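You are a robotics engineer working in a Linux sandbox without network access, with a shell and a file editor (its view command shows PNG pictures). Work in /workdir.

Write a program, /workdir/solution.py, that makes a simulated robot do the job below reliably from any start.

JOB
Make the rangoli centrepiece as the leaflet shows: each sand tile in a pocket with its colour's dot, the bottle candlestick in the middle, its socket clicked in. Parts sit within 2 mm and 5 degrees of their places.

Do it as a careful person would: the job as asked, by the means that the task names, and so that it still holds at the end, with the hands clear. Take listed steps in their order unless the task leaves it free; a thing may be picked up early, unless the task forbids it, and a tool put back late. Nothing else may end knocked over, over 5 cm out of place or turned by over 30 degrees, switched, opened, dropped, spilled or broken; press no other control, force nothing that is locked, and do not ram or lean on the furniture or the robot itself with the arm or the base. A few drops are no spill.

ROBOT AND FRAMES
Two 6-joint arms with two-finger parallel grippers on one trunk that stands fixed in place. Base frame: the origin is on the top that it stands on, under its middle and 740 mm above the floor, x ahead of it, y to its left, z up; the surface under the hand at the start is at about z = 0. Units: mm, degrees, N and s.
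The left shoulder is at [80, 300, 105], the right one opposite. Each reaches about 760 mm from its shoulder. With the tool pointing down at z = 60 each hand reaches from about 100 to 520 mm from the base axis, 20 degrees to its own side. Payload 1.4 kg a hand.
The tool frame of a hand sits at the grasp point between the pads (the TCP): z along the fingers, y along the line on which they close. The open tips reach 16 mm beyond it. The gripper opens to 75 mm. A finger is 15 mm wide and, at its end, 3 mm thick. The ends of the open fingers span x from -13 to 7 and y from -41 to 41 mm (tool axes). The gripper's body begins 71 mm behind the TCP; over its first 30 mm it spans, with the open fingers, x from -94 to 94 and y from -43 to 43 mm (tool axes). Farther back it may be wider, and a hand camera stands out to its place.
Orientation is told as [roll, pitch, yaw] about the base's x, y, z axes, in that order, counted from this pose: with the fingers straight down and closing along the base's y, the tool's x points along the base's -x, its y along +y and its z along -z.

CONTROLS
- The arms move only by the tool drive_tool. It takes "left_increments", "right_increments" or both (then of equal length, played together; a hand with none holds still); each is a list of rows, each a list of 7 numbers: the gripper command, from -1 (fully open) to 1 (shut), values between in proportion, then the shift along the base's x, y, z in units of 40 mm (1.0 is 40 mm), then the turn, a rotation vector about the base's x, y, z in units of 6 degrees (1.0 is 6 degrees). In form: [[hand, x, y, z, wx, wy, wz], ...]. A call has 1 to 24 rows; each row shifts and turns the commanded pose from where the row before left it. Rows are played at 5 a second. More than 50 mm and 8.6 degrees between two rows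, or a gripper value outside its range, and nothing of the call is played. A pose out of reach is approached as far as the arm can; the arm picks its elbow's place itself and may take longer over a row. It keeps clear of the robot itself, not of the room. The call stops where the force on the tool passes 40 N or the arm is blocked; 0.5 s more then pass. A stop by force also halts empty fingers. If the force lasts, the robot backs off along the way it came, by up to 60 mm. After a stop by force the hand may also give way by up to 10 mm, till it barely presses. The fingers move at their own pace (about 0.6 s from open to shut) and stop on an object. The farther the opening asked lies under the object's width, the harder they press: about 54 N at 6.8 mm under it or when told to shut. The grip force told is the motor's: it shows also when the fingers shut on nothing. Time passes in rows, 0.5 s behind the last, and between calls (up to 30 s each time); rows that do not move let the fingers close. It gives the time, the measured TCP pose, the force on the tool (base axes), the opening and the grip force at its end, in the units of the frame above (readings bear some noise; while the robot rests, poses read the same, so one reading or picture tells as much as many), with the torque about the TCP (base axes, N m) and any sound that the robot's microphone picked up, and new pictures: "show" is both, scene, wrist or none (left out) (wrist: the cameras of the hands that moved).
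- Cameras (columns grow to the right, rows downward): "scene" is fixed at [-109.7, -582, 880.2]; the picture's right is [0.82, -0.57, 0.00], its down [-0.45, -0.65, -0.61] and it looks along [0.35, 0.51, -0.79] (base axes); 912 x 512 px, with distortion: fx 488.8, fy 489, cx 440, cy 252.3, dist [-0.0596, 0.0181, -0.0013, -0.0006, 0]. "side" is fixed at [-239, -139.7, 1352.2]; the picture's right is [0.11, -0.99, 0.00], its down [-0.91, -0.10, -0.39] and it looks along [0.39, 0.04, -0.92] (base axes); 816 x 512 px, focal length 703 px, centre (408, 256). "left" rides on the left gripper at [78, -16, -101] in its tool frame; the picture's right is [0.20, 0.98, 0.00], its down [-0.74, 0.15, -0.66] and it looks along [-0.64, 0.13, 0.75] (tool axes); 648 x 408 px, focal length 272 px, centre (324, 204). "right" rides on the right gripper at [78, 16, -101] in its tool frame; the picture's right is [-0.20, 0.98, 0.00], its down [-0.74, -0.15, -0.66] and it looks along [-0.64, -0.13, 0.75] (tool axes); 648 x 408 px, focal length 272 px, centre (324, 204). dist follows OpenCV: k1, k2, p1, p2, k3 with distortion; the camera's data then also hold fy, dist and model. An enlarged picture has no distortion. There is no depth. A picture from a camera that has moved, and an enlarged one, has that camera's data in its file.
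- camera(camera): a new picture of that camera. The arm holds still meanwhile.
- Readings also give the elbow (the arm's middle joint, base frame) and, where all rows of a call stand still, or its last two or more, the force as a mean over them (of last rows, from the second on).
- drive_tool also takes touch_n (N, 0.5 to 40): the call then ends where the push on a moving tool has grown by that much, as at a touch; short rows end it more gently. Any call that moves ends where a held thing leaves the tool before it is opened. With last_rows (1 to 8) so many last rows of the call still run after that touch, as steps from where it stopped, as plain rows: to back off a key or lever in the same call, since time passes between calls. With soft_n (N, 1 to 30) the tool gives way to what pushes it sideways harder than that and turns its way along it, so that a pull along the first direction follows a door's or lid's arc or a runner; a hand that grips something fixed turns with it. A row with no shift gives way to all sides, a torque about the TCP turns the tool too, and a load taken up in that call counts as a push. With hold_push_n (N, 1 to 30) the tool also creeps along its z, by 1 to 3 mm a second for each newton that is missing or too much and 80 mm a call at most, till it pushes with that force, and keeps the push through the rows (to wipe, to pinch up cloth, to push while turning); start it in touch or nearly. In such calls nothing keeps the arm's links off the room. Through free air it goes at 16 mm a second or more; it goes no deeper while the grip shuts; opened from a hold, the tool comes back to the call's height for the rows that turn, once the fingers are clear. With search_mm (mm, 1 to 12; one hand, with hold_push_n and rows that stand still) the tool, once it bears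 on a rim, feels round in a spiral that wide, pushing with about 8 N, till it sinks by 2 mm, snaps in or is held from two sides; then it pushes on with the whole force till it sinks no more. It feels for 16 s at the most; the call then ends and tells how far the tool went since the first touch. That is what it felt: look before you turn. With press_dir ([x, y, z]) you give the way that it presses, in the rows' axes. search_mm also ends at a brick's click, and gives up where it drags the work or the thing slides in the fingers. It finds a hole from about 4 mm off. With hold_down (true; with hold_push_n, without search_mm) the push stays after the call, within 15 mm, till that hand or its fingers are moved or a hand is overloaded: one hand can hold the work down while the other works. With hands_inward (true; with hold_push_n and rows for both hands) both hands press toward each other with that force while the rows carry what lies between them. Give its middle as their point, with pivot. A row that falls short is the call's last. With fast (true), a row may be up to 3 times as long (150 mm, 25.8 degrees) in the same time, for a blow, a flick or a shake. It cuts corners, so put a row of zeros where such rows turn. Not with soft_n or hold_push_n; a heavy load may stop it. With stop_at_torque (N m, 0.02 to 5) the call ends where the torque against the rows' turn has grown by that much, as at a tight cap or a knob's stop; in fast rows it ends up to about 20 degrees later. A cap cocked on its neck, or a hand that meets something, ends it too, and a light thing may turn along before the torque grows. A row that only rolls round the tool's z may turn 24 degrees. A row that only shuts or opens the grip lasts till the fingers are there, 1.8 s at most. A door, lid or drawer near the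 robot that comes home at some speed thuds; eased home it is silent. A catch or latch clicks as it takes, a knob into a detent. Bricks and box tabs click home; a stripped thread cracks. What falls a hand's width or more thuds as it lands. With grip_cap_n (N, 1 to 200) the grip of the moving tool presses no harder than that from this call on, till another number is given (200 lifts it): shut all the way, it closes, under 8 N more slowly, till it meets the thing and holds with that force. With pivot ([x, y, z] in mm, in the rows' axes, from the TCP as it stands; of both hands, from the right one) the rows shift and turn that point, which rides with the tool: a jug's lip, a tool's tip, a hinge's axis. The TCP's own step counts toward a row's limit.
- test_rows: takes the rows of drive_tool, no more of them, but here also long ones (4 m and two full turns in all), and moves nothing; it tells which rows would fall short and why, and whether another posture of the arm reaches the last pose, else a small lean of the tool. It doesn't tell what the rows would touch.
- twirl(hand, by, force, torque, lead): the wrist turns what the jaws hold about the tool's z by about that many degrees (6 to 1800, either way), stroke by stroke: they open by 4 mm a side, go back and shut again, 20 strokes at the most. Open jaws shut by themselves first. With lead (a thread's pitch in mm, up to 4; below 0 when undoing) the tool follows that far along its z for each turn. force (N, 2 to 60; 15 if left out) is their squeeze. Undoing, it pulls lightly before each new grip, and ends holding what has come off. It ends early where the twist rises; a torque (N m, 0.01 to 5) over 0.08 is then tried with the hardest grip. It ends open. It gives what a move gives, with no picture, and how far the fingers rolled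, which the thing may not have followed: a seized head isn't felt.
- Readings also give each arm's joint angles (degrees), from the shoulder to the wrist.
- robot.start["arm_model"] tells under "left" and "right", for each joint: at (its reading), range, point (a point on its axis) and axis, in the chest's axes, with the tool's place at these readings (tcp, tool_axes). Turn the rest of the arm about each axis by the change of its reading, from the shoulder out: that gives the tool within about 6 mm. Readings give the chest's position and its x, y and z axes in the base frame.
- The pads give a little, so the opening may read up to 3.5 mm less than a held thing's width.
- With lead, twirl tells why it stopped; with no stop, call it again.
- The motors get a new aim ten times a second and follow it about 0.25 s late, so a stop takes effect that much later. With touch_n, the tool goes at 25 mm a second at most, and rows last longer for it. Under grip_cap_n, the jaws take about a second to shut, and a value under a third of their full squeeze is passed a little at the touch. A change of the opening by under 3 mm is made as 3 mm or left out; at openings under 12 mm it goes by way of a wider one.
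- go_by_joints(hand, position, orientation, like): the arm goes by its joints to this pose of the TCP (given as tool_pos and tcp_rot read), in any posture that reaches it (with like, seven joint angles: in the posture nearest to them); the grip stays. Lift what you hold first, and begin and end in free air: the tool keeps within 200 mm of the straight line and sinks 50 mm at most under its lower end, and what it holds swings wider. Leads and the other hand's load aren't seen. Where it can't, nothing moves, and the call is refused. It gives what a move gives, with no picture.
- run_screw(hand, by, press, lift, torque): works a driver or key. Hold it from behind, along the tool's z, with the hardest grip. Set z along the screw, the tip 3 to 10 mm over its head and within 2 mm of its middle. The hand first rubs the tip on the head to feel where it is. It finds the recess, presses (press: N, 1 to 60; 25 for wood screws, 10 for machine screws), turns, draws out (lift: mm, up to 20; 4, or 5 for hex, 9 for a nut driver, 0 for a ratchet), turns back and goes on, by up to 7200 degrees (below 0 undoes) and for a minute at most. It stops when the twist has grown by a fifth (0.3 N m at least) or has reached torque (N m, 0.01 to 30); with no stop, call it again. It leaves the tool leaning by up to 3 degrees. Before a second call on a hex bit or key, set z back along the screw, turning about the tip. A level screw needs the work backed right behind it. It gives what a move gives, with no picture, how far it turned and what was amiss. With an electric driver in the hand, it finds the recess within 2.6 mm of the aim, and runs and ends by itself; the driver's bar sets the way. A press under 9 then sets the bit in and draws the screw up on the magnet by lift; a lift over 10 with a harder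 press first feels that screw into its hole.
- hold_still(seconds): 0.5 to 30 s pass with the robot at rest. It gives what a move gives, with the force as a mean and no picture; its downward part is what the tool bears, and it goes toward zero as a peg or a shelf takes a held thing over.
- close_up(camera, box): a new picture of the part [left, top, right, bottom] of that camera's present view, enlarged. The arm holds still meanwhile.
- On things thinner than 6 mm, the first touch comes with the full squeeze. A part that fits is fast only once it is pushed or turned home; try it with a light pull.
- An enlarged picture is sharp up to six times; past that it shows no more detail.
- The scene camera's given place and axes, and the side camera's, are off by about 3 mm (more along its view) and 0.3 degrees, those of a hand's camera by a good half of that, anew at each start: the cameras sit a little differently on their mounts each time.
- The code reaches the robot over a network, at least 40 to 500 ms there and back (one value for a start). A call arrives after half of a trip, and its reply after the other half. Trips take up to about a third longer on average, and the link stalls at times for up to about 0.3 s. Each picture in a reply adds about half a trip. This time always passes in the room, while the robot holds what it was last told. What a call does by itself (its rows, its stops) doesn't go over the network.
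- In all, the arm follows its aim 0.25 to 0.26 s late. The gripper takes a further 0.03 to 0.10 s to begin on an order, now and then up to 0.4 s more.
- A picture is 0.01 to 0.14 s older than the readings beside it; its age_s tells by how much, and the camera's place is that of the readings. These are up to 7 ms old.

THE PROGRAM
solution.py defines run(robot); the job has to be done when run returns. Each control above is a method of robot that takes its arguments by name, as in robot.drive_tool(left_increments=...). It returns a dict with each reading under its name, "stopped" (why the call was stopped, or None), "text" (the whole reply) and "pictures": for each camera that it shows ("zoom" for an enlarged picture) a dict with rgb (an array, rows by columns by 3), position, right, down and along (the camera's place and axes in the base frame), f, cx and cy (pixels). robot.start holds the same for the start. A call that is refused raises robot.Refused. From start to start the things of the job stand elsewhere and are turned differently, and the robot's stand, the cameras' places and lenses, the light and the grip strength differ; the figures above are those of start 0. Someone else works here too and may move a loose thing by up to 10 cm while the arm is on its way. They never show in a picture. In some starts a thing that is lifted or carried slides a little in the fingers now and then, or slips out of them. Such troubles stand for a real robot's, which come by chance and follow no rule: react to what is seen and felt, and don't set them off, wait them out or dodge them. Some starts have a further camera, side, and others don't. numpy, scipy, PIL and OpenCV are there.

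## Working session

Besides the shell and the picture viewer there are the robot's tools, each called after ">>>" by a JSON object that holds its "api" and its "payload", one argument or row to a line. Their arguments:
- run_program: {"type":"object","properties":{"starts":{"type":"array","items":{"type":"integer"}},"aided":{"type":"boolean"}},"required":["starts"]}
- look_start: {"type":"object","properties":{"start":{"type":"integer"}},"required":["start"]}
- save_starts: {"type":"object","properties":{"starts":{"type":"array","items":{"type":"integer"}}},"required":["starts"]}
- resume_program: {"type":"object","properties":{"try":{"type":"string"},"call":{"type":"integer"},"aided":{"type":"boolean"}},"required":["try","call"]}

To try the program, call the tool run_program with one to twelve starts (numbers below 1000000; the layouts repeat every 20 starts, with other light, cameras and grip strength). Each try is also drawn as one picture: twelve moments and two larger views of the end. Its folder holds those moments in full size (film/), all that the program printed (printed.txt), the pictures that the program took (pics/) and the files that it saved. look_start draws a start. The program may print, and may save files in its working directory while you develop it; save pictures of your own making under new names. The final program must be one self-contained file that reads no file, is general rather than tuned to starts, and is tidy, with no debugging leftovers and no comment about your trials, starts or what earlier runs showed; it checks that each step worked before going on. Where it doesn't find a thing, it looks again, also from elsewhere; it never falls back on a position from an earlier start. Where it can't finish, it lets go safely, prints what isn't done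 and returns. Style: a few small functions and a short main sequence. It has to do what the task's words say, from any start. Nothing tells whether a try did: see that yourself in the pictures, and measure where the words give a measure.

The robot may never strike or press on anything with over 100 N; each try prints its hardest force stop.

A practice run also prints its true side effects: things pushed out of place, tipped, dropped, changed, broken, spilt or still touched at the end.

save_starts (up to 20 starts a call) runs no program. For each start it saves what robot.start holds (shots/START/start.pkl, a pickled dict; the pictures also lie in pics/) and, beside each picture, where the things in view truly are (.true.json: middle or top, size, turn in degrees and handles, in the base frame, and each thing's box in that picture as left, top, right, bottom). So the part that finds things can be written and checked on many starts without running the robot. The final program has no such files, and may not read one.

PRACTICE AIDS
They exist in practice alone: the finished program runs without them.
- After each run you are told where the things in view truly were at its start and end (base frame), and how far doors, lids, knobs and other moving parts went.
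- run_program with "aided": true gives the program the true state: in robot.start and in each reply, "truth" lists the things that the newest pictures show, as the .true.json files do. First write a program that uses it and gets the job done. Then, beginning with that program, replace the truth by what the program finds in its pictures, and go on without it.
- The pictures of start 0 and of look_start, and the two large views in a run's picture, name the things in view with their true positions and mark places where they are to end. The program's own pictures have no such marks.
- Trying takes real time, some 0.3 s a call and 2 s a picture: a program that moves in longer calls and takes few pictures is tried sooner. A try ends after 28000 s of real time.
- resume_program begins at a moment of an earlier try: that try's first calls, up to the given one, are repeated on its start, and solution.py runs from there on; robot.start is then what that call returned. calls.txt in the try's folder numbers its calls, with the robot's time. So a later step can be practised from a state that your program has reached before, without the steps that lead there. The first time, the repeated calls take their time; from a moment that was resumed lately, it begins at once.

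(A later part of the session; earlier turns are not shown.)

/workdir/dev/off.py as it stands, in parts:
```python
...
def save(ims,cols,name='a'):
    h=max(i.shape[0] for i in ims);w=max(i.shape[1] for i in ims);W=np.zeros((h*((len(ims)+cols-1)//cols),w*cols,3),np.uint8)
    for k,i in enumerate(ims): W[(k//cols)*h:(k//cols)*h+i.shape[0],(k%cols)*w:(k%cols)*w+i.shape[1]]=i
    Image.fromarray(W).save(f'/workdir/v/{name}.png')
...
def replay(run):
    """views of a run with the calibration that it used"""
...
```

```bash
cd /workdir; cat dev/p5_arm.py dev/p6_plan.py
```

```text
# ---------------------------------------------------------------- driving an arm

class Arm:
    """One arm with its gripper and camera. Poses given to it are true ones; its readings are off by its errors."""

    def __init__(self, robot, hand):
        self.robot, self.hand, self.errors, self.gain = robot, hand, ERROR_MEAN.copy(), np.ones(3)
        self.opening, self.play, self.q, self.load = 75, 0, None, None
        self.note(robot.start)
        self.mount = inv(self.reading) @ camera_pose(robot.start["pictures"][hand])
        self.rest = np.array([-45 * SIDE[hand], -55, 115, 80, 0, 0])

    def note(self, reply):
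        roll, pitch, yaw = reply[self.hand + "_tcp_rot"]
        self.reading = pose(*reply[self.hand + "_tool_pos"], rz=yaw) @ pose(ry=pitch) @ pose(rx=roll) @ FINGERS_DOWN
        before, self.q = self.q, joints(self.hand, self.reading)
        if before is not None:
            self.play = np.clip(self.play - (self.q[0] - before[0]) / self.errors[21], -1, 1)
        self.reply, self.width = reply, reply[self.hand + "_width"]

    def tool_at(self, q):
        return true_tool(self.hand, self.errors, q, self.play)

    @property
    def tool(self):
        return self.tool_at(self.q)

    def angles(self, T, rounds=3):
        """Motor angles that bring the tool to T."""
        q = joints(self.hand, T)
        for _ in range(rounds if leeway(q) > -8 else 0):
            q = joints(self.hand, links(self.hand, q)[2] @ inv(self.tool_at(q)) @ T)
        return q

    def body(self):
        """Points of the hand and of what it holds, in the tool's axes."""
        if self.load is None:
            return hand_points(self.hand, round(self.opening))
        return np.vstack([hand_points(self.hand, round(self.width)), apply(self.load.held, SHAPES[self.load.kind].skin)])

    def drive(self, aims, rest=1, **options):
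        """Pass through these motor poses."""
        steps = [between(a, b) / [40, 40, 40, 6, 6, 6] for a, b in zip([self.reading] + aims, aims)]
        rows = [[1 - self.opening / 37.5, *map(float, step)] for step in steps + [np.zeros(6)] * rest]
        for first in range(0, len(rows), 24):
            self.note(self.robot.drive_tool(**{self.hand + "_increments": rows[first:first + 24]}, **options))
            if self.reply["stopped"]:
                raise Trouble(f"the {self.hand} arm was stopped: {self.reply['stopped']}")

    def shift(self, step, pace=12, **options):
        count = int(max(norm(step[:3]) / pace, norm(step[3:]) / 4)) + 1
        self.drive([moved(self.reading, np.array(step) * (k + 1) / count) for k in range(count)], **options)

    def way_to(self, T):
        return between(self.reading, links(self.hand, self.angles(T))[2])

    def settle(self, T, within=1.0):
        """Go straight to T and take up what the soft joints leave over."""
        for attempt in range(6):
            step = self.way_to(T)
            if max(norm(step[:3]), norm(step[3:])) < within:
                return
            self.shift(step * (1 if attempt == 0 or norm(step[:3]) > 3 else 0.7))
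        if norm(self.way_to(T)[:3]) > 4:
            raise Trouble(f"the {self.hand} arm does not get to its place")

    def swing(self, corners):
        """Go by the joints through these motor angles."""
        legs = [waypoints(self.hand, a, b, 28, 7.5) for a, b in zip([self.q] + corners, corners)]
        self.drive([links(self.hand, q)[2] for leg in legs for q in leg])

    def grip(self, opening):
        self.opening = min(opening, 75)
        self.drive([], rest=2)

    def look(self, points=None):
        """A picture, enlarged round the points if any are given."""
        if points is None:
            return View(self, self.robot.camera(camera=self.hand)["pictures"][self.hand])
        lens = self.robot.start["pictures"][self.hand]
        size = np.array(lens["rgb"].shape[1::-1])
        P = apply(inv(self.tool @ self.mount @ pose(*self.errors[15:21])), points)
        pixels = np.clip(P[:, :2] / np.maximum(P[:, 2:], 1) * lens["f"] + [lens["cx"], lens["cy"]], 0, size)
        half = size / 2 * np.clip(((np.ptp(pixels, axis=0) + 24) / size).max(), 0.2, 0.95)
        middle = np.clip((pixels.min(0) + pixels.max(0)) / 2, half, size - half)
        box = np.r_[middle - half, middle + half].tolist()
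        return View(self, self.robot.close_up(camera=self.hand, box=box)["pictures"]["zoom"])


def waypoints(hand, a, b, mm, degrees):
    """Joint angles from a to b, at most so far apart at the tool."""
    probes = [links(hand, q)[2] for q in np.linspace(a, b, 8)]
    steps = np.array([between(A, B) for A, B in zip(probes, probes[1:])]) * 7
    count = int(max(norm(steps[:, :3], axis=1).max() / mm, norm(steps[:, 3:], axis=1).max() / degrees)) + 1
    return np.linspace(a, b, count + 1)[1:]


def route(arm, goal, room):
    """Motor angles to pass on a short, clear way to the goal; the shoulder lifts the hand over what stands between."""
    body = arm.body()
    allowed = max(room.crowding(apply(arm.tool_at(q), body))[0] for q in (arm.q, goal))

    @cache
    def price(a, b):
        steps = waypoints(arm.hand, a, b, 10, 4)
        hits, near = np.transpose([room.crowding(apply(arm.tool_at(q), body)) for q in steps])
        return len(steps) + 5 * near.sum() + 1000 * hits.sum() if hits.max() <= allowed else np.inf

    def lifted(q, lift, fold):
        return tuple(np.r_[q[0], np.maximum(q[1:] + fold * (arm.rest - q)[1:] - [lift, 0, 0, 0, 0], JOINT_LOW[1:])])

    best, least = None, np.inf
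    for fold in (0, 0.3, 0.7):
        for up, down in sorted(product((0, 3, 6, 10, 16, 24, 34), repeat=2), key=sum):
            way = [tuple(arm.q), lifted(arm.q, up, fold), lifted(goal, down, fold), tuple(goal)]
            cost = price(*way[:2]) + price(*way[2:])
            if cost + len(waypoints(arm.hand, *way[1:3], 10, 4)) < least and cost + price(*way[1:3]) < least:
                best, least = way, cost + price(*way[1:3])
        if least < 1000:
            break
    if best is None:
        raise Trouble(f"there is no clear way for the {arm.hand} arm")
    return [np.array(q) for q in dict.fromkeys(best)][1:]


def viewpoint(arm, target, room, rng):
    """Motor angles of some clear pose whose camera looks at the target, from near and from above if it can."""
    buried = room.crowding(target[None])[0]
    for far in np.linspace(0, 1, 8000) ** 0.7:
        sight = pose(*target, *rng.normal(size=2) * (10 + 30 * far)) @ pose(rz=rng.uniform(0, 360)) @ FINGERS_DOWN
        aside = pose(rx=-rng.uniform(12, 25), ry=rng.normal() * 12)
        camera = sight @ pose(z=-rng.uniform(190, 260 + 500 * far)) @ aside
        q = joints(arm.hand, camera @ inv(arm.mount))
        if leeway(q) > 4 and room.crowding(apply(arm.tool_at(q), arm.body()) - [0, 0, 10])[1] == 0 and (
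                buried or room.crowding(np.linspace(target, camera[:3, 3], 60))[0] == 0):
            return q
    raise Trouble(f"the {arm.hand} camera cannot be brought to see there")


# ---------------------------------------------------------------- choosing how to move a part

STANDOFF, LIFT = pose(z=-35), 18


def grasps(width, x, height, depth, turns=(0,), price=0):
    """Tool poses in the part's axes; the pads meet the part at this height, so far beyond the TCP."""
    return [SimpleNamespace(width=width, price=price + abs(pitch) / 20, T=pose(x, 0, height + 3 * abs(sin(pitch)), rz=turn)
                            @ pose(ry=-pitch) @ FINGERS_DOWN @ pose(-1, 0, -depth))
            for turn in turns for pitch in (-20, -10, 0, 10, 20, 28, 35)]


GRASPS = {"petal": grasps(30, 6, 13, 11.5, (0, 180)) + grasps(30, 6, 17.5, 11.5, (0, 180), 8)
          + grasps(55.6, 0, 13, 11.5, (90, -90), 8),
          "diamond": grasps(24, 0, 13, 11.5) + grasps(20.6, 0, 13, 11.5, (31, -31), 0.5)
          + grasps(39.6, 0, 13, 11.5, (90,), 4) + grasps(20.6, 0, 17.5, 11.5, (31, -31), 8),
          "bottle": grasps(27, 0, 134, 4), "ring": grasps(46, 0, 7.5, 11.5), "socket": grasps(26, 0, 27, 9),
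          "dish": grasps(55, 0, 7.5, 11.5), "candle": grasps(20, 0, 45, 7)}
# The turns about its upright axis under which a part looks the same.
ALIKE = {"petal": [0], "diamond": [0, 180], **{kind: range(0, 360, 15) for kind in SHAPES if kind not in TILES}}


def holds(arm, kind, T, room, rise, among=None):
    """For each grasp that works on a part at T and above it: its least price, and the part's pose turned to suit."""
    form, found = kind.split()[-1], {}
    for (index, way), turn in product(enumerate(GRASPS[form]), ALIKE[form]):
        if among is not None and index not in among:
            continue
        tool = T @ pose(rz=turn) @ way.T
        if leeway(joints(arm.hand, tool)) < -2:
            continue
        poses = tool, tool @ STANDOFF, pose(z=rise) @ tool
        spare = min(leeway(arm.angles(P, 1)) for P in poses)
        body = hand_points(arm.hand, round(min(way.width + 14, 75)))
        hits, near = room.crowding(np.vstack([apply(P, body) for P in poses])) if spare > 2 else (1, 0)
        price = way.price + near / 2 + 6 / max(spare, 2) + abs(joints(arm.hand, tool)[5]) / 200
        if hits == 0 and price < found.get(index, (np.inf,))[0]:
            found[index] = price, T @ pose(rz=turn)
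    return found


def moves(arm, part, takes, place, sets):
    """The ways to bring a part to a place with one grasp."""
    return [SimpleNamespace(price=takes[k][0] + sets[k][0], arm=arm, part=part, place=place, start=takes[k][1],
                            goal=sets[k][1], grasp=GRASPS[part.kind.split()[-1]][k]) for k in takes.keys() & sets.keys()]
```

```bash
cd /workdir; cat dev/p7_job.py dev/p9_dev.py; cat dev/off.py dev/refine.py dev/ed.py dev/show.py
```

```text
# ---------------------------------------------------------------- the bench: what is known, and looking for it

# Swing, shoulder, elbow, wrist turn and roll of the right arm for a first look over the table.
SURVEY = [(-45, -15, 60, -20, 90), (-10, -30, 90, -20, 90), (25, -15, 60, -20, 90), (60, -10, 60, -20, 90),
          (50, -20, 100, 0, 0), (60, -5, 70, 20, -90), (25, -35, 90, 20, -90), (-10, -5, 70, 20, -90),
          (-45, -30, 90, 20, -90), (-20, -25, 100, 0, 0)]
# Each part of the candlestick: its foot's height over the slate's top, and how far it slides down to get there.
STACK = {"bottle": (-6, 6), "ring": (104, 40), "socket": (130, 14), "dish": (147, 21), "candle": (148, 20)}
SLATE = Shape(CIRCLE, [(0, -20, ""), (SLATE_RADIUS, -20, ""), (SLATE_RADIUS, 0, ""), (0, 0, "")])


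class Bench:
    """The arms, the slate with its places, the furniture and the parts."""

    def __init__(self, robot):
        self.arms, self.rng = [Arm(robot, hand) for hand in SIDE], np.random.default_rng(1)
        self.slate, self.places, self.parts, self.doubts = None, [], [], []
        self.fixed = np.maximum(165, np.minimum(2.1 * (MAP_POINTS[..., 0] - 465), 300))

    def solids(self, without=()):
        return [(SHAPES[part.kind], part.T) for part in self.parts if not any(part is other for other in without)]

    def heights(self, without=()):
        solids = self.solids(without) + [(SLATE, self.slate)] * (self.slate is not None)
        return np.maximum(self.fixed, height_map([apply(T, np.vstack(rings)) for shape, T in solids
                                                  for rings in zip(shape.corners, shape.corners[1:])]))

    def floor(self, point):
        """The height of what a part would stand on there; None off the work area."""
        if norm(point[:2] - self.slate[:2, 3]) < SLATE_RADIUS:
            return SLATE_TOP
        height = np.median(self.fixed[cells(point + disc(0, 0, 0, 12))])
        return min(height, TRAY_FLOOR) if height < 20 and self.table[cells(point)] else None

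    def wary_room(self):
        """The room with allowance for the tall parts that may stand anywhere."""
        lost = [SHAPES[kind].height + 15 for kind in ("bottle", "candle") if self.missing(kind) > 0]
        return Room(np.maximum(self.heights(), max(lost, default=0)))

    def travel(self, arm, goal, room=None):
        """Take one arm to these motor angles, with the other one out of the way."""
        room = room or Room(self.heights())
        for other in self.arms:
            if other is not arm and np.abs(other.q - other.rest).max() > 5:
                other.swing(route(other, other.rest, room))
        arm.swing(route(arm, goal, room))

    def look_at(self, arm, target, points=None):
        room = self.wary_room()
        self.travel(arm, viewpoint(arm, target, room, self.rng), room)
        return arm.look(points)

    def survey(self):
        room = self.wary_room()
        for arm in self.arms:
            side = SIDE[arm.hand]
            for swing, shoulder, elbow, turn, roll in SURVEY:
                self.travel(arm, np.array([side * swing, shoulder, elbow, 84, side * turn, side * roll]), room)
                yield arm.look()

    def explore(self):
        """Calibrate on the slate, first from high up and then from nearer, and map the table."""
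        for arm in self.arms:
            arm.swing([np.r_[arm.q[0], -15, arm.q[2:]], arm.rest])
        views, sightings, known = list(self.survey()), [], 0
        for wanted in (4, 5):
            for arm in self.arms:
                for _ in range(wanted):
                    sightings += self.sight_slate(views[known:])
                    known = len(views)
                    if self.slate is None:
                        raise Trouble("the slate was not found")
                    views.append(self.look_at(arm, self.slate[:3, 3], apply(self.slate, disc(0, 0, 0, SLATE_RADIUS))))
            self.slate = calibrate(self.arms, sightings, self.slate)
            for view in views:
                view.update()
            (self.fixed, self.green, self.table), self.parts = furniture(views), []
            self.places = self.read_places([view for view, _ in sightings])
            self.take_stock(views)
            log('cal', len(sightings), F(between(np.eye(4), self.slate)), F(np.abs([between(self.slate, v.T @ x) for v, x in sightings]).max(0)))
        log('parts', [(p.kind, F(p.T[:3, 3], 0), round(heading(p.T)), round(float(p.score), 2)) for p in self.parts])

    def sight_slate(self, views):
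        sightings = []
        for view in views:
            S = see_slate([view], self.slate)
            if S is not None:
                self.slate = pose(*S[:2, 3], SLATE_TOP, rz=heading(S)) if self.slate is None else self.slate
                sightings.append((view, inv(view.T) @ S))
        return sightings

    def read_places(self, views):
        """The pockets, each for the colour that its dot shows, and the places of the candlestick's parts."""
        places = []
        for form, colours, first, radius, dot in [("petal", ("yellow", "red"), 0, 70, 74),
                                                  ("diamond", ("white", "blue"), 30, 95, 95)]:
            turns = range(first, 360, 60)
            dots = apply(self.slate, [(dot * cos(turn), dot * sin(turn), -POCKET_DEPTH) for turn in turns])
            votes = [sum(sample(view.mask(colour), view.pixels(dots)).astype(int) for view in views) for colour in colours]
            places += [SimpleNamespace(kind=f"{colours[choice]} {form}", T=pose(rz=turn) @ pose(radius, 0, -POCKET_DEPTH),
                                       slide=POCKET_DEPTH) for turn, choice in zip(turns, np.argmax(votes, 0))]
        return places + [SimpleNamespace(kind=kind, T=pose(z=z), slide=slide) for kind, (z, slide) in STACK.items()]

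    def missing(self, kind):
        return sum(place.kind == kind for place in self.places) - sum(part.kind == kind for part in self.parts)

    def take_stock(self, views):
        """Forget the loose parts that are gone from where they were, and add those that are newly seen."""
        for part in [part for part in self.parts if part.place is None]:
            shares = [colour_share(view, part.kind, part.T, self.solids([part]), self.fixed) for view in views
                      if view.scale(part.T[:3, 3]) > 1]
            if max((share for share in shares if share is not None), default=1) < 0.15:
                log('gone', part.kind, F(part.T[:3, 3], 0))
                self.forget(part)
        for kind, colours in KEYS:
            sights = [sight for view in views * (self.missing(kind) > 0)
                      for sight in sightings_of(view, kind, colours, self.floor)]
            for sight in sorted(sights, key=lambda sight: -sight.score):
                if self.missing(kind) > 0 and not self.explained(sight):
                    sight.score = confirm(sight, views, self.fixed) * sight.score ** (0.25 * (kind != 'bottle'))
                    (self.parts if sight.score > 0.68 else self.doubts).append(sight)

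    def explained(self, sight):
        return any(explains(part, sight) for part in self.parts)

    def forget(self, part, lost=True):
        self.parts = [other for other in self.parts if other is not part]
        self.doubts += [SimpleNamespace(kind=part.kind, T=pose(*self.rng.normal(size=2) * off) @ part.T, score=2 - off / 100)
                        for off in (0, 30, 60)] * lost

    def search(self):
        """Look round till no part is missing: where one may be, then where the table was hidden, then all over."""
        unseen = (self.green == 0) & (self.heights() == 0) & self.table & (MAP_POINTS[..., 0] < 620)
        for attempt in range(30):
            lost = [kind for kind in SHAPES if self.missing(kind) > 0]
            self.doubts = sorted((doubt for doubt in self.doubts if doubt.kind in lost), key=lambda doubt: doubt.score)
            if not lost:
                return
            if attempt in (12, 24):
                self.take_stock(list(self.survey()))
                continue
            if self.doubts and self.doubts[-1].score > self.rng.uniform(0.3, 0.7):
                target = self.doubts.pop().T[:3, 3]
            else:
                target = MAP_POINTS.reshape(-1, 3)[cv2.blur(np.float32(unseen), (15, 15)).argmax()]
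            log('search', lost, F(target, 0))
            unseen &= norm(MAP_POINTS - target, axis=2) > 70
            with suppress(Trouble):
                arm = min(self.arms, key=lambda arm: norm(target - arm_base(arm.hand)))
                self.take_stock([self.look_at(arm, np.r_[target[:2], 15])])
        raise Trouble("not found: " + ", ".join(lost))

    def free_spots(self):
        """Level places on the table or a tray with room for any part."""
        heights = self.heights()
        reach = cv2.getStructuringElement(cv2.MORPH_ELLIPSE, (41, 41))
        level = (cv2.dilate(heights, reach) == cv2.erode(heights, reach)) & (
            (heights == TRAY_FLOOR) | (cv2.erode(self.green, reach) > 0))
        return np.c_[MAP_POINTS[level][:, :2], heights[level]][::23]

    def plan(self, places):
        """The best next move toward filling one of these places: straight there, or to a spot for a new grasp."""
        room, stack = Room(self.heights()), [part for part in self.parts if part.place and part.kind in STACK]
        room = Room(self.heights(stack)) if stack else room
        sets = [(arm, place, holds(arm, place.kind, self.slate @ place.T, room, place.slide + 10))
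                for place in places for arm in self.arms]
        takes = []
        for part in self.parts:
            if part.place is None and any(place.kind == part.kind for place in places):
                around = Room(self.heights([part]))
                takes += [(arm, part, holds(arm, part.kind, part.T, around, LIFT)) for arm in self.arms]
        direct = [move for (arm, part, take), (other, place, set_) in product(takes, sets)
                  if arm is other and part.kind == place.kind for move in moves(arm, part, take, place, set_)]
        options = direct or self.detours([take for take in takes if take[2]], [set_ for set_ in sets if set_[2]])
        if not options:
            raise Trouble(f"no arm can bring a {places[0].kind} to its place")
        return min(options, key=lambda move: move.price + self.rng.uniform(0, 0.5))

    def detours(self, takes, sets):
        """Moves to a free spot from which one arm or the other can bring the part home."""
        pairs = [(take, set_) for take, set_ in product(takes, sets) if take[1].kind == set_[1].kind]
        room, spots, options = Room(self.heights()), self.free_spots(), []
        for _ in range(1500 * bool(pairs)):
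            (arm, part, take), (other, place, set_) = pairs[self.rng.integers(len(pairs))]
            ways = norm(spots - part.T[:3, 3], axis=1) + norm(spots - (self.slate @ place.T)[:3, 3], axis=1)
            pick = min(self.rng.integers(len(spots), size=8), key=lambda k: ways[k])
            T = pose(*spots[pick], rz=self.rng.uniform(0, 360))
            first = moves(arm, part, take, None, holds(arm, part.kind, T, room, LIFT, take))
            then = first and moves(other, part, holds(other, part.kind, T, room, LIFT, set_), place, set_)
            if then:
                options.append(min(first, key=lambda move: move.price))
                options[-1].price += min(move.price for move in then) + ways[pick] / 100
            if len(options) > 25:
                break
        return options


# ---------------------------------------------------------------- moving a part

def corners_of(kind, T):
    return apply(T, SHAPES[kind].skin)


def pick_up(bench, move):
    """Measure the part from close by, grip it and lift it."""
    arm, part, way = move.arm, move.part, move.grasp
    arm.opening = min(way.width + 14, 75)
    bench.travel(arm, arm.angles(move.start @ way.T @ STANDOFF))
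    wide = arm.look()
    bench.take_stock([wide])
    others = bench.solids([part])
    T, share = fit_edges([wide], SHAPES[part.kind], move.start, [4, 4, 3, 1, 1, 4], 6, others)
    if share > 0.4:
        T, share = fit_edges([arm.look(corners_of(part.kind, T))], SHAPES[part.kind], T, [2, 2, 2, 1.5, 1.5, 3], 3, others)
    log(' at', F(between(move.start, T)), round(share, 2))
    if share < 0.65:
        bench.forget(part)
        bench.take_stock([wide])
        raise Trouble(f"the {part.kind} is not where it was")
    part.T = T
    arm.settle(T @ way.T @ pose(z=-14), 1.5)
    arm.settle(T @ way.T, 0.8)
    log(' grasp', F(between(T @ way.T, arm.tool)))
    arm.grip(0)
    bench.forget(part, lost=False)
    log(' width', arm.width)
    if not -5 < arm.width - way.width < 2:
        raise Trouble(f"the fingers missed the {part.kind}")
    arm.load, part.held = part, inv(arm.tool) @ T
    arm.shift([0, 0, LIFT, 0, 0, 0], 6)


def measure_load(bench, arm):
    """Find anew how the part sits in the fingers; between the pads it can mainly slide, and turn about their line."""
    part = arm.load
    view = arm.look(corners_of(part.kind, arm.tool @ part.held))
    view.T, view.tool = inv(view.tool) @ view.T, np.eye(4)
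    T, share = fit_edges([view], SHAPES[part.kind], part.held, [3, 1.5, 3, 1.5, 3, 2], 5)
    if share < 0.6:
        T, share = fit_edges([view], SHAPES[part.kind], part.held, [8, 2, 8, 3, 15, 8], 12)
    log(' held', F(between(part.held, T)), round(share, 2))
    if share < 0.55:
        raise Trouble(f"the {part.kind} cannot be made out in the fingers")
    part.held = T


def measure_slate(bench, arm, kind):
    """The slate's pose as this camera has it now; high above the slate, the bottle on it serves as the mark."""
    if kind in STACK and kind != "bottle":
        T = bench.slate @ pose(z=STACK["bottle"][0])
        others = [(SHAPES[part.kind], part.T) for part in bench.parts if part.place and part.kind in list(STACK)[1:]]
        others += [(SHAPES[arm.load.kind], arm.tool @ arm.load.held)] if arm.load else []
        B, share = fit_edges([arm.look(apply(T, [(x, y, z) for x in (-27, 27) for y in (-27, 27) for z in (55, 150)]))],
                             SHAPES["bottle"], T, [4, 4, 3, 0.7, 0.7, 0.1], 6, others)
        log(' bottle', F(between(T, B)), round(share, 2))
        S = B @ inv(T) @ bench.slate if share > 0.5 else None
    else:
        S = see_slate([arm.look()], bench.slate)
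    if S is None:
        raise Trouble("the slate cannot be made out")
    log(' slate', F(between(bench.slate, S)))
    return S


def set_in(bench, move):
    """Bring the held part over its place, line it up and press it home; gives the part's pose."""
    arm, part, place = move.arm, move.part, move.place
    above = pose(z=place.slide + 8)
    bench.travel(arm, arm.angles(above @ move.goal @ inv(part.held)))
    for _ in range(3):
        goal = measure_slate(bench, arm, part.kind) @ inv(bench.slate) @ move.goal
        measure_load(bench, arm)
        arm.settle(above @ goal @ inv(part.held), 1.5)
        arm.settle(pose(z=place.slide + 3) @ goal @ inv(part.held), 0.6)
        log(' over', F(between(goal, arm.tool @ part.held)))
        gap = between(goal, arm.tool @ part.held)[2]
        arm.shift([0, 0, -gap - 5, 0, 0, 0], 3, rest=2)
        if part.kind == "socket":
            arm.drive([], rest=12, hold_push_n=30, press_dir=[0, 0, -1])
            log(arm.reply["text"][-400:])
        off = between(goal, arm.tool @ part.held)
        log(' down', F(off), arm.reply[arm.hand + '_force'])
        if off[2] < 2:
            arm.shift([0, 0, 3, 0, 0, 0])
            return goal
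        arm.settle(above @ goal @ inv(part.held), 2)
    raise Trouble(f"the {part.kind} does not go into its place")


def set_aside(bench, move):
    """Stand the held part on a free spot; gives its pose."""
    arm, part = move.arm, move.part
    bench.travel(arm, arm.angles(pose(z=LIFT) @ move.goal @ inv(part.held)))
    measure_load(bench, arm)
    arm.settle(pose(z=6) @ move.goal @ inv(part.held), 1.5)
    arm.shift([0, 0, -11, 0, 0, 0], 3, rest=2)
    log(' aside', F(between(move.goal, arm.tool @ part.held)), arm.reply[arm.hand + '_force'])
    return arm.tool @ part.held


def let_go(arm, width):
    arm.grip(width + 14)
    arm.load = None
    arm.shift(np.r_[arm.tool[:3, :3] @ STANDOFF[:3, 3], 0, 0, 0])


def carry_out(bench, move):
    arm, part = move.arm, move.part
    log('MOVE', part.kind, arm.hand, F(move.start[:3, 3], 0), '->', 'home' if move.place else 'aside', F(move.goal[:3, 3], 0), round(move.price, 1), F(arm.angles(move.start @ move.grasp.T), 0), F(arm.angles(move.goal @ move.grasp.T), 0))
    pick_up(bench, move)
    part.T = (set_in if move.place else set_aside)(bench, move)
    bench.parts.append(part)
    let_go(arm, move.grasp.width)
    T, share = fit_edges([arm.look(corners_of(part.kind, part.T))], SHAPES[part.kind], part.T, [2, 2, 2, 2, 2, 2], 3,
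                         bench.solids([part]) + [(SLATE, bench.slate)])
    log(' after', F(between(part.T, T)), round(share, 2))
    if move.place:
        part.place, part.T = move.place, move.goal


def fill(bench, forms):
    """Bring parts of this form to all their places."""
    troubles = 0
    while places := [place for place in bench.places if place.kind.endswith(forms)
                     and not any(part.place is place for part in bench.parts)]:
        try:
            bench.search()
            carry_out(bench, bench.plan(places))
        except Trouble as trouble:
            log('TROUBLE', trouble)
            dump(bench)
            troubles += 1
            if troubles > 3:
                raise
            for arm in bench.arms:
                if arm.opening == 0:
                    let_go(arm, 61)


def run(robot):
    bench = Bench(robot)
    try:
        bench.explore()
        dump(bench)
        for form in FORMS:
            fill(bench, form)
    except Trouble as trouble:
        print("Not finished:", trouble)
    for arm in bench.arms:
        bench.travel(arm, arm.rest)


def F(a, n=2):
    return np.round(a, n).tolist() if n else np.round(a).astype(int).tolist()


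REC = [None]


def log(*a):
    if REC[0]:
        with open('notes.txt', 'a') as f:
            print(f'[{REC[0].n}]', *a, file=f)
    else:
        print(*a)


FORMS = ["petal", "diamond", *STACK]


def dump(bench):
    import copy, pickle
    if REC[0]:
        b = copy.copy(bench)
        b.arms = [copy.copy(a) for a in b.arms]
        for a in b.arms:
            a.robot = a.reply = None
            if a.load:
                a.load = SimpleNamespace(**{**vars(a.load), 'view': None})
        b.parts = [SimpleNamespace(**{**vars(p), 'view': None}) for p in b.parts]
        b.doubts, b.fixed = [], b.fixed.astype(np.float16)
        pickle.dump(b, open(f'bench{REC[0].n}.pkl', 'wb'))
"""offline helpers"""
import os,glob,json,numpy as np
os.environ['OMP_NUM_THREADS']='1'
from io_ import load,pic
from PIL import Image
np.set_printoptions(precision=2,suppress=True,linewidth=200)
_src=''.join(open(f).read() for f in sorted(glob.glob('/workdir/dev/p[0-9]_*.py')))
open('/workdir/dev/main.py','w').write(_src)
from main import *
import main
def fake_arms(L):
    A={}
    for h in('left','right'):
        r=L[0]['r'];rx,ry,rz=r[h+'_tcp_rot']
        T=pose(*r[h+'_tool_pos'],rz=rz)@pose(ry=ry)@pose(rx=rx)@FINGERS_DOWN
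        A[h]=SimpleNamespace(hand=h,width=75,play=0,errors=ERROR_MEAN.copy(),mount=inv(T)@camera_pose(pic(L[0]['pics'][h])),gain=np.ones(3))
    return A
def views_of(L,A):
    V={}
    for e in L[1:]:
        for h in A:
            if h+'_width' in e['r']: A[h].width=e['r'][h+'_width']
        for c,f in e['pics'].items():
            h=e['kw'].get('camera') if c=='zoom' else c
            if h in A: V[e['n']]=View(A[h],pic(f))
    return V
def truth(s):
    seen={}
    for f in glob.glob(f'/workdir/shots/{s%20}/pics/*.true.json'):
        for t in json.load(open(f))['things']: seen[(t['name'],tuple(t['centre']))]=t
    return list(seen.values())
def save(ims,cols,name='a'):
    h=max(i.shape[0] for i in ims);w=max(i.shape[1] for i in ims);W=np.zeros((h*((len(ims)+cols-1)//cols),w*cols,3),np.uint8)
    for k,i in enumerate(ims): W[(k//cols)*h:(k//cols)*h+i.shape[0],(k%cols)*w:(k%cols)*w+i.shape[1]]=i
    Image.fromarray(W).save(f'/workdir/v/{name}.png')
def cal_run(name,ns=None):
    L=load(name);A=fake_arms(L);V=views_of(L,A);S=None;sg=[]
    for n,v in V.items():
        if v.f>300 or (ns and n not in ns): continue
        s=see_slate([v],S)
        if s is not None:
            S=s if S is None else S;sg.append((v,inv(v.T)@s))
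    S=calibrate(list(A.values()),sg,S)
    for v in V.values(): v.update()
    return L,A,V,S,sg
def overlay(view,items,k=1.0,fingers=False):
    im=cv2.resize(view.rgb,None,fx=k,fy=k,interpolation=cv2.INTER_CUBIC)
    for shape,T in items:
        eye=view.T[:3,3];P,_=shape.edges(T,eye)
        P=P[~hidden(P,eye,blockers(view,items))]
        for p in (view.pixels(P)+.5)*k-.5:
            if abs(p).max()<5000: cv2.circle(im,tuple(np.round(p*16).astype(int)),20,(0,255,255),-1,cv2.LINE_AA,4)
    if fingers:
        for t in blockers(view,[]): cv2.polylines(im,[np.round((view.pixels(t)+.5)*k).astype(np.int32)],True,(255,0,255),1)
    return im
def bench_of(r,D=None):
    import pickle
    D=D or pickle.load(open('/workdir/dev/surv2.pkl','rb'));A,V,S=D[r]
    L=load(r);st=dict(L[0]['r']);st['pictures']={k:pic(v) for k,v in L[0]['pics'].items()}
    b=Bench(SimpleNamespace(start=st));b.slate=S;V=list(V.values());[v.__dict__.pop('colours',0) for v in V];b.fixed,b.green,b.table=furniture(V)
    for a in b.arms: a.errors=A[a.hand].errors
    b.places=b.read_places(V);b.take_stock(V);b.V=V
    return b
def map_pic(b,box,k=6):
    H=b.heights();im=np.dstack([np.clip(H*8,0,255),b.green*70,np.clip(H*2,0,255)]).astype(np.uint8)
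    (i0,i1),(j0,j1)=cells(np.array([[box[0],box[2]],[box[1],box[3]]]))
    return cv2.resize(im[i0:i1,j0:j1][::-1,::-1].copy(),None,fx=k,fy=k,interpolation=0)
def replay(run):
    """views of a run with the calibration that it used"""
    import pickle
    L=load(run);A=fake_arms(L);fs=sorted(glob.glob(f'/workdir/runs/{run}/bench*.pkl'),key=lambda f:int(f.split('bench')[-1][:-4]))
    b=pickle.load(open(fs[0],'rb'))
    for a in b.arms: A[a.hand].errors=a.errors
    b.fixed=b.fixed.astype(np.float32)
    return L,views_of(L,A),b
from off import *
def refine(make,p0,obs,spread=[2,2,2,2,2,3],rounds=4,prior=1.0):
    """obs: list of [views, T, others]; fits the shape parameters"""
    p=np.array(p0,float)
    for it in range(rounds):
        sh=make(p);H=np.eye(len(p))/prior**2;g=(np.array(p0)-p)/prior**2;tot=[]
        for o in obs:
            vs,T=o[0],o[1];oth=o[2] if len(o)>2 else ()
            T,s=fit_edges(vs,sh,T,spread,2.5,oth);o[1]=T;Js=[];Rs=[];Ws=[]
            for v in vs:
                eye=v.T[:3,3];P,al=sh.edges(T,eye)
                keep=v.contains(v.pixels(P),4);keep[keep]=~hidden(P[keep],eye,blockers(v,[(sh,T),*oth]))
                sl,pl,st,gr=edge_clues(v,sh,T,1.5,oth)
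                P,al=P[keep],al[keep];px=v.pixels(P);al=v.pixels(P+al)-px;ac=al[:,::-1]*[1,-1]/norm(al,axis=1,keepdims=True)
                J=[]
                for k in range(len(p)):
                    s2=make(p+np.eye(len(p))[k]*.01);Q,_=s2.edges(T,eye);j=cKDTree(Q).query(P)
                    J.append(((v.pixels(Q[j[1]])-px)*ac).sum(1)/v.scale(P)/.01*(j[0]<.05))
                sig=max(.2,.7*.6**it)
                w=st*np.exp(-.5*pl**2/sig**2);w/=w.sum(1,keepdims=True)+1
                Js.append(np.c_[np.array(J).T,sl]);Ws.append(w.sum(1)/.2**2);Rs.append((w*pl).sum(1)/(w.sum(1)+1e-9))
            J,W,R=map(np.concatenate,(Js,Ws,Rs));n=len(p)
            M=J.T*W@J;b=J.T@(W*R);M[n:,n:]+=np.diag(1/np.square(spread));K=M[:n,n:]@inv(M[n:,n:])
            H+=M[:n,:n]-K@M[n:,:n];g+=b[:n]-K@b[n:];tot.append((s,np.sqrt((W*R*R).sum()/W.sum())))
        p+=np.linalg.solve(H,g);print(p,np.mean(tot,0))
    print('sd',np.sqrt(np.diag(inv(H))));return p
def sub(f,a,b):
    s=open(f).read();assert s.count(a)==1,(f,a,s.count(a));open(f,'w').write(s.replace(a,b))
def cut(f,a,b,new):
    """replace from a up to (not including) b"""
    s=open(f).read();i=s.index(a);j=s.index(b,i+1) if b else len(s);open(f,'w').write(s[:i]+new+s[j:])
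import sys
from off import *
L=load(sys.argv[1]);a,b=map(int,sys.argv[2:4]);ims=[]
for e in L[a:b+1]:
    r=e['r']
    if e['call']=='drive_tool' or e['call']=='hold_still':
        h='left' if 'left_increments' in e['kw'] else 'right'
        rows=np.array(e['kw'].get(h+'_increments',[[0]*7]))
        print(e['n'],h[0],len(rows),F(rows[:,1:4].sum(0)*40,1),'pos',r[h+'_tool_pos'],'F',r[h+'_force'],'w',r[h+'_width'],r['stopped'] or '',{k:v for k,v in e['kw'].items() if 'incr' not in k} or '',r.get('sound',''))
    for c,f in e['pics'].items():
        im=pic(f)['rgb'];im=cv2.resize(im,(600,round(600*im.shape[0]/im.shape[1])),interpolation=cv2.INTER_AREA);cv2.putText(im,str(e['n']),(5,25),0,.8,(0,255,255),2);ims.append(im)
if ims: save(ims[:12],3)
```

```bash
cd /workdir/dev; cat t16.py; cat kin.py io_.py; ls ../runs | tail -12; cat ../runs/011_start0/notes.txt | cut -c1-220 | head -80
```

```text
from off import *
L,V,b=replay('011_start0');L8,V8,b8=replay('011_start8');L7,V7,b7=replay('011_start7')
ims=[]
for v,k,T in [(V[127],'ring',pose(488,-482,0)),(V[138],'ring',None),(V[145],'ring',pose(237,-96,122)),(V8[120],'ring',pose(250,-460,5)),(V[148],'socket',pose(222,-367,5)),(V7[146],'socket',pose(387,-461,5))]:
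    if T is None: T=pose(238,-96,172)
    T,s=fit_edges([v],SHAPES[k],T,[4,4,3,1,1,1],6);print(k,F(T[:3,3],1),s,v.rgb.shape)
    ims.append(overlay(v,[(SHAPES[k],T)],620/v.rgb.shape[1]))
save(ims,3)
import numpy as np, json
from scipy.spatial.transform import Rotation as Ro
SIDE={'left':-1,'right':1}
L1,L2,L3,BEND=264.05,252.25,74.0,13.77
TCP=np.array([44.0,0,166.3])
LO=np.array([-145,-86,4,-87,-86,-116.]);HI=np.array([145,116,173,87,86,116.])
DOWN=np.diag([-1.,1,-1])
def rot(ax,deg): return Ro.from_euler(ax,deg,degrees=True).as_matrix()
def pose(R,p):
    T=np.eye(4);T[:3,:3]=R;T[:3,3]=p;return T
def fk(hand,q):
    a,b,c,d,e,g=q
    u=lambda t:np.array([np.sin(np.radians(t)),0,np.cos(np.radians(t))])
    Rz=rot('z',a)
    W=np.array([60,-300*SIDE[hand],105])+Rz@(np.array([20,0,0])+L1*u(b)+L2*u(b+c-BEND)+L3*u(b+c+d))
    R=Rz@rot('y',b+c+d)@rot('x',e)@rot('z',g)
    return pose(R,W+R@TCP)
def ik(hand,T):
    R=T[:3,:3];W=T[:3,3]-R@TCP-np.array([60,-300*SIDE[hand],105])
    a=np.degrees(np.arctan2(W[1],W[0]))
    th,e,g=Ro.from_matrix(rot('z',-a)@R).as_euler('YXZ',degrees=True);th%=360
    x=np.hypot(W[0],W[1])-20-L3*np.sin(np.radians(th));z=W[2]-L3*np.cos(np.radians(th))
    k=(x*x+z*z-L1*L1-L2*L2)/(2*L1*L2)
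    if abs(k)>1: return None
    el=np.arccos(k);b=np.degrees(np.arctan2(x,z)-np.arctan2(L2*np.sin(el),L1+L2*np.cos(el)))
    c=np.degrees(el)+BEND
    return np.array([a,b,c,th-b-c,e,g])
def margin(q): return -99 if q is None else min((q-LO).min(),(HI-q).min())
def joints(hand,r):
    j=r[hand+'_joint angles'];s=SIDE[hand]
    return np.array([s*j[0],j[1],j[3],j[4],s*(j[5]-90),s*j[6]])
def read(hand,r):
    return pose(rot('xyz',r[hand+'_tcp_rot'])@DOWN,r[hand+'_tool_pos'])
def tp(x,y,z,yaw=0,pitch=0,roll=0):
    return pose(rot('z',yaw)@rot('y',-pitch)@rot('x',roll)@DOWN,[x,y,z])
def diff(A,B):
    return np.r_[B[:3,3]-A[:3,3],np.degrees(Ro.from_matrix(B[:3,:3]@A[:3,:3].T).as_rotvec())]
class Rec:
    def __init__(s,robot):
        s.r=robot;s.n=0;s.start=robot.start;s.Refused=robot.Refused;s.f=open('log.jsonl','w');s.put('start',{},robot.start)
    def put(s,name,kw,r):
        d={k:v for k,v in r.items() if k not in('pictures',)}
        d['cams']=list(r.get('pictures',{}) or {})
        s.f.write(json.dumps({'n':s.n,'call':name,'kw':kw,'r':d},default=lambda o:o.tolist())+'\n');s.f.flush()
    def __getattr__(s,name):
        def f(**kw):
            r=getattr(s.r,name)(**kw);s.n+=1;s.put(name,kw,r);return r
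        return f
class Arm:
    def __init__(s,robot,hand):
        s.robot=robot;s.hand=hand;s.r=robot.start;s.cmd=read(hand,s.r);s.grip=-1
    @property
    def T(s): return read(s.hand,s.r)
    @property
    def q(s): return joints(s.hand,s.r)
    def play(s,poses,still=0,**kw):
        rows=[]
        for P in poses:
            d=diff(s.cmd,P);rows.append([s.grip,*(d[:3]/40),*(d[3:]/6)]);s.cmd=P
        rows+=[[s.grip,0,0,0,0,0,0]]*still
        for i in range(0,len(rows),24):
            k=dict(kw)
            if i+24<len(rows): k.pop('show',None)
            s.r=s.robot.drive_tool(**{s.hand+'_increments':[[float(x) for x in r] for r in rows[i:i+24]]},**k)
        return s.r
    def goq(s,q,**kw):
        q0=ik(s.hand,s.cmd);q=np.array(q,float)
        n=1
        while True:
            P=[fk(s.hand,q0+(q-q0)*t) for t in np.linspace(0,1,n+1)]
            D=np.array([diff(a,b) for a,b in zip(P,P[1:])])
            if np.linalg.norm(D[:,:3],axis=1).max()<35 and np.linalg.norm(D[:,3:],axis=1).max()<8: break
            n+=1
        return s.play(P[1:],**kw)
    def go(s,T,**kw):
        q=ik(s.hand,T);assert margin(q)>-1,q
        return s.goq(q,**kw)
    def line(s,T,step=30,**kw):
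        d=diff(s.cmd,T);n=int(max(np.linalg.norm(d[:3])/step,np.linalg.norm(d[3:])/8))+1
        A=s.cmd
        return s.play([pose(Ro.from_rotvec(np.radians(d[3:])*t).as_matrix()@A[:3,:3],A[:3,3]+d[:3]*t) for t in np.linspace(0,1,n+1)[1:]],**kw)
import json,glob,os,re,numpy as np
from PIL import Image
def pic(path):
    d=json.load(open(path.replace('.png','.json')));d={k:(np.array(v) if isinstance(v,list) else v) for k,v in d.items()}
    d['rgb']=np.array(Image.open(path).convert('RGB'));d['path']=path;return d
def load(run):
    """list of log entries; entry['pics'] maps camera -> png path"""
    run=glob.glob(f'/workdir/runs/{run}*')[0]
    L=[json.loads(l) for l in open(run+'/log.jsonl')]
    nums=sorted({int(os.path.basename(f).split('_')[0]) for f in glob.glob(run+'/pics/*.png')})
    k=0
    for e in L:
        e['pics']={}
        if e['r'].get('cams') and k<len(nums):
            for c in e['r']['cams']: e['pics'][c]=f'{run}/pics/{nums[k]:03d}_{c}.png'
            k+=1
    return L
def proj(p,X):
    D=(np.asarray(X,float)-p['position'])@np.array([p['right'],p['down'],p['along']]).T
    x,y=D[...,0]/D[...,2],D[...,1]/D[...,2]
    if 'dist' in p:
        k1,k2,p1,p2,k3=p['dist'];r=x*x+y*y;g=1+r*(k1+r*(k2+r*k3))
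        x,y=x*g+2*p1*x*y+p2*(r+2*x*x),y*g+p1*(r+2*y*y)+2*p2*x*y
    return np.stack([x*p['f']+p['cx'],y*p.get('fy',p['f'])+p['cy']],-1)
def back(p,uv,z):
    uv=np.asarray(uv,float)
    d=p['along']+((uv[...,0]-p['cx'])/p['f'])[...,None]*p['right']+((uv[...,1]-p['cy'])/p['f'])[...,None]*p['down']
    return p['position']+d*((z-p['position'][2])/d[...,2])[...,None]
009_start12
009_start17
009_start4
009_start7
009_start8
010_start0
011_start0
011_start12
011_start17
011_start4
011_start7
011_start8
[64] cal 18 [237.8, -95.97, 20.0, 0.0, 0.0, 3.65] [0.87, 0.83, 1.48, 0.19, 0.46, 0.27]
[91] cal 28 [237.51, -96.11, 20.0, 0.0, 0.0, 3.64] [0.92, 0.74, 1.75, 0.19, 0.46, 0.28]
[91] parts [('bottle', [343, -361, 6], -9, 0.95), ('dish', [223, -480, 6], 3, 0.97), ('ring', [471, -422, 0], 0, 0.88), ('yellow petal', [283, 97, 6], -9, 0.93), ('yellow petal', [437, 105, 6], -8, 0.98), ('yellow petal'
[91] MOVE bottle right [343, -361, 6] -> home [238, -96, 14] 2.5 [-11, 5, 94, 71, 1, -2] [49, 1, 96, 72, 1, 0]
[94]  at [-0.19, 0.05, -1.14, 0.13, 0.19, -3.99] 0.91
[100]  grasp [0.11, 0.38, 0.29, -0.12, -0.22, 0.07]
[101]  width 25.2
[104]  slate [1.04, -0.66, 0.27, 0.05, -0.07, -0.19]
[105]  held [-0.11, 0.77, -0.2, -0.37, 0.17, 0.92] 0.94
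[111]  over [0.35, 1.03, 9.45, 0.13, -0.16, 0.14]
[112]  down [-0.1, -0.03, -1.36, 0.12, -0.02, 0.15] [1.1, 2.0, 11.1]
[116]  after [-0.84, 0.47, -0.44, -0.14, 0.14, -2.58] 0.91
[116] MOVE ring right [471, -422, 0] -> home [238, -96, 124] 5.2 [-16, 38, 78, 54, 1, -1] [49, 1, 99, 70, 1, 0]
[118] gone ring [471, -422, 0]
[118]  at [-0.86, -0.52, -0.46, 0.23, 0.43, -0.44] 0.0
[118] TROUBLE the ring is not where it was
[118] MOVE ring right [488, -481, 0] -> home [238, -96, 124] 5.2 [-23, 47, 61, 61, 3, 5] [49, 1, 99, 70, 1, 0]
[121]  at [0.77, -0.44, -0.56, 0.26, 0.55, 1.51] 0.6
[121] TROUBLE the ring is not where it was
[121] MOVE ring right [488, -482, 0] -> home [238, -96, 124] 5.3 [-23, 47, 61, 61, 1, -6] [49, 1, 99, 70, 1, 0]
[124]  at [0.43, 0.13, -0.53, 0.06, 0.45, -0.45] 0.59
[124] TROUBLE the ring is not where it was
[124] MOVE ring right [488, -481, 0] -> home [238, -96, 124] 5.4 [-23, 36, 81, 43, 4, 7] [49, -9, 109, 60, 1, 1]
[127]  at [-0.05, -1.05, 0.03, -0.18, -0.41, 1.71] 0.67
[132]  grasp [-0.21, -0.11, 0.02, 0.0, -0.03, 0.03]
[133]  width 43.5
[137]  bottle [0.62, -1.4, -0.28, -0.34, 0.5, 0.01] 0.96
[137]  slate [0.67, -1.37, -0.28, -0.34, 0.5, 0.01]
[138]  held [-0.26, 0.14, -0.56, 0.08, -0.08, 0.35] 0.64
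[140]  over [-0.08, -0.11, 43.23, -0.09, -0.11, 0.08]
[141]  down [-1.18, -0.22, -2.15, 0.1, -0.03, 0.15] [0.9, 0.9, 10.3]
[145]  after [-1.89, -0.2, -2.15, -0.58, 0.91, 1.06] 0.65
[145] MOVE socket right [221, -365, 6] -> home [238, -96, 150] 3.0 [-18, -29, 144, 48, 14, 36] [49, -7, 97, 70, 1, 0]
[148]  at [0.77, -2.25, -1.39, -0.47, -0.07, -2.0] 0.77
[151]  grasp [-0.08, -0.75, -0.24, -0.13, 0.05, -0.35]
[152]  width 24.9
[155]  bottle [0.38, -0.75, -0.68, -0.27, 0.35, 0.01] 0.91
[155]  slate [0.42, -0.72, -0.68, -0.27, 0.35, 0.01]
[156]  held [0.95, -1.37, -0.36, 0.18, 0.88, 0.65] 0.73
[160]  over [0.03, -0.02, 16.85, -0.07, -0.11, -0.22]
[162] 4, 20.1]
right_mean force: [-1.06, -0.71, 22.89]
right_torque: [-0.11, 0.13, -0.01]
right_width: 24.9
right_grip_force: 54.2
right_joint angles: [48.7, -9.5, 0.0, 104.2, 53.6, 91.1, 0.5]
right_elbow: [45.2, -317.9, 365.0]
right joints allow a turn about the tool's z of: [120.0, -120.0]
chest position: [-0.1, -0.1, 105.0]
chest axes: [[1.0, 0.0, 0.0002], [0.0, 1.0, -0.0001], [-0.0002, 0.0001, 1.0]]
[162]  down [30.21, 35.15, -8.87, 8.17, -7.05, -0.27] [0.4, 1.4, 20.1]
[166]  after [-1.31, 0.63, 2.16, -0.25, -0.16, -0.13] 0.78
[166] MOVE dish right [223, -480, 6] -> home [238, -96, 167] 6.1 [-50, -10, 136, 37, -10, -36] [49, -8, 97, 70, 1, 0]
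[169]  at [-1.34, 0.44, 2.21, -0.0, 0.03, 2.25] 0.61
[169] TROUBLE the dish is not where it was
[169] MOVE dish right [224, -480, 6] -> home [238, -96, 167] 6.1 [-49, -11, 137, 35, -7, -25] [49, -8, 97, 70, 1, 0]
[172]  at [-1.28, 1.09, 1.9, 0.48, 1.41, -0.99] 0.57
[172] TROUBLE the dish is not where it was
[172] MOVE dish right [224, -480, 6] -> home [238, -96, 167] 6.1 [-49, -10, 137, 36, -8, -28] [49, -8, 97, 70, 1, 0]
[175]  at [-1.71, 1.58, 2.43, 0.05, -0.23, 2.27] 0.59
[175] TROUBLE the dish is not where it was
[175] MOVE dish right [224, -480, 6] -> home [238, -96, 167] 6.1 [-49, -10, 137, 36, -8, -29] [49, -8, 97, 70, 1, 0]
[178]  at [-1.88, 1.25, 1.84, 0.04, -0.26, 2.74] 0.6
[178] TROUBLE the dish is not where it was
[181] cpu 40.675722982
```

```bash
cd /workdir/dev; grep -h -n -E "MOVE (dish|socket|ring)| at | held " ../runs/011_start7/notes.txt ../runs/011_start17/notes.txt | cut -c1-110 | head -60; cat > t17.py <<'E'
from off import *
L,V,b=replay('011_start0');L7,V7,b7=replay('011_start7');L17,V17,b17=replay('011_start17')
ims=[V[169].rgb,V[175].rgb]
print([n for n in V7 if n>140],[n for n in V17 if n>140])
save([cv2.resize(i,(900,round(900*i.shape[0]/i.shape[1]))) for i in ims],2)
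E
python t17.py
```

```text
5:[95]  at [1.84, 0.38, 1.24, 0.03, 0.58, 1.44] 0.88
9:[107]  held [-0.25, -2.6, -0.94, 1.83, 0.15, 1.21] 0.91
13:[119] MOVE ring right [250, -480, 6] -> home [333, -221, 124] 5.6 [-46, -5, 134, 37, -9, -30] [15, -6, 107,
14:[122]  at [1.7, -1.64, 1.06, -0.18, -0.14, 0.22] 0.7
19:[132]  held [-1.1, 1.05, 0.81, -0.64, -0.6, -0.84] 0.61
23:[143] MOVE socket right [384, -458, 6] -> home [333, -221, 150] 3.0 [-26, 14, 109, 41, 7, 16] [15, -4, 95, 
24:[146]  at [2.67, -3.33, -0.72, -0.35, -0.16, -4.01] 0.78
40:[226] MOVE socket right [382, -458, 6] -> home [333, -221, 150] 3.1 [-25, 14, 109, 42, 9, 20] [15, -4, 95, 
41:[229]  at [2.77, -3.12, 0.13, -0.49, -0.17, -3.13] 0.79
46:[241]  held [1.67, 1.27, -0.83, -1.6, 0.96, -0.51] 0.76
60:[253] MOVE dish right [268, -580, 7] -> home [333, -221, 167] 6.1 [-56, 15, 111, 46, -16, -56] [15, -4, 96,
61:[256]  at [1.02, -1.0, 3.16, -0.08, 0.27, -0.25] 0.58
63:[256] MOVE dish right [272, -582, 6] -> home [333, -221, 167] 6.3 [-58, 10, 120, 32, -17, -40] [15, -12, 10
64:[259]  at [-4.1, 0.14, 3.89, -0.18, 0.1, -1.22] 0.57
66:[259] MOVE dish right [273, -584, 6] -> home [333, -221, 167] 6.5 [-56, 18, 107, 51, -17, -68] [15, -4, 96,
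67:[262]  at [-4.82, 2.39, 3.63, -0.54, 1.88, -1.06] 0.56
69:[262] MOVE dish right [271, -581, 6] -> home [333, -221, 167] 6.4 [-56, 16, 110, 46, -16, -56] [15, -4, 96,
70:[265]  at [-2.59, -0.13, 3.55, -0.19, 1.67, -0.86] 0.57
5:[94]  at [-0.95, -1.04, -0.64, -1.25, 0.6, -0.86] 0.9
9:[103]  held [0.07, -0.0, -0.12, 0.45, 0.03, 1.93] 0.89
13:[115] MOVE ring right [467, -201, 0] -> home [234, 88, 124] 5.7 [15, 20, 108, 23, 0, 0] [66, 16, 82, 51, -3
14:[118]  at [-2.77, 0.36, 0.73, -0.47, -0.56, 0.03] 0.68
19:[128]  held [0.82, 0.52, -0.45, 0.01, -0.01, 0.16] 0.69
23:[139] MOVE socket left [247, -196, 5] -> home [234, 88, 150] 4.7 [-68, 43, 64, 46, 2, 5] [-49, -14, 104, 64
24:[145]  at [0.56, 0.25, -0.24, 0.27, 0.43, -2.52] 0.64
28:[151] MOVE socket left [245, -196, 6] -> home [234, 88, 150] 3.9 [-68, 55, 41, 65, 1, 5] [-49, -7, 96, 72, 
30:[157]  at [1.73, -0.14, -0.87, -0.16, 0.04, -0.02] 0.7
35:[167]  held [-0.18, 0.05, -0.65, 0.59, 0.13, -1.1] 0.65
51:[184] MOVE dish left [192, -258, 6] -> home [234, 88, 167] 6.7 [-76, 58, 41, 54, -2, -2] [-49, -15, 105, 64
52:[189]  at [2.63, 2.71, 0.83, 0.41, 1.49, -1.46] 0.52
54:[189] MOVE dish left [195, -256, 7] -> home [234, 88, 167] 5.7 [-76, 56, 44, 53, -2, -2] [-49, -15, 105, 64
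55:[192]  at [-0.51, -0.43, -0.28, 0.12, 1.47, -1.27] 0.5
57:[192] MOVE dish left [194, -257, 8] -> home [234, 88, 167] 6.1 [-76, 57, 43, 53, -5, -8] [-49, -15, 105, 64
58:[195]  at [-1.79, 0.51, -0.39, 1.28, 1.11, 0.79] 0.54
60:[195] MOVE dish left [192, -257, 8] -> home [234, 88, 167] 6.2 [-76, 56, 44, 53, 0, 1] [-49, -15, 105, 64, 
61:[198]  at [0.52, 1.75, 0.22, 0.13, 0.42, -2.03] 0.55
[143, 145, 146, 156, 158, 161, 164, 167, 170, 172, 174, 176, 179, 181, 184, 187, 189, 191, 193, 195, 197, 199, 201, 203, 205, 208, 210, 212, 214, 216, 218, 220, 222, 224, 226, 228, 229, 240, 241, 253, 255, 256, 258, 259, 261, 262, 264, 265] [144, 145, 149, 151, 156, 157, 166, 167, 179, 182, 184, 188, 189, 191, 192, 194, 195, 197, 198]
```

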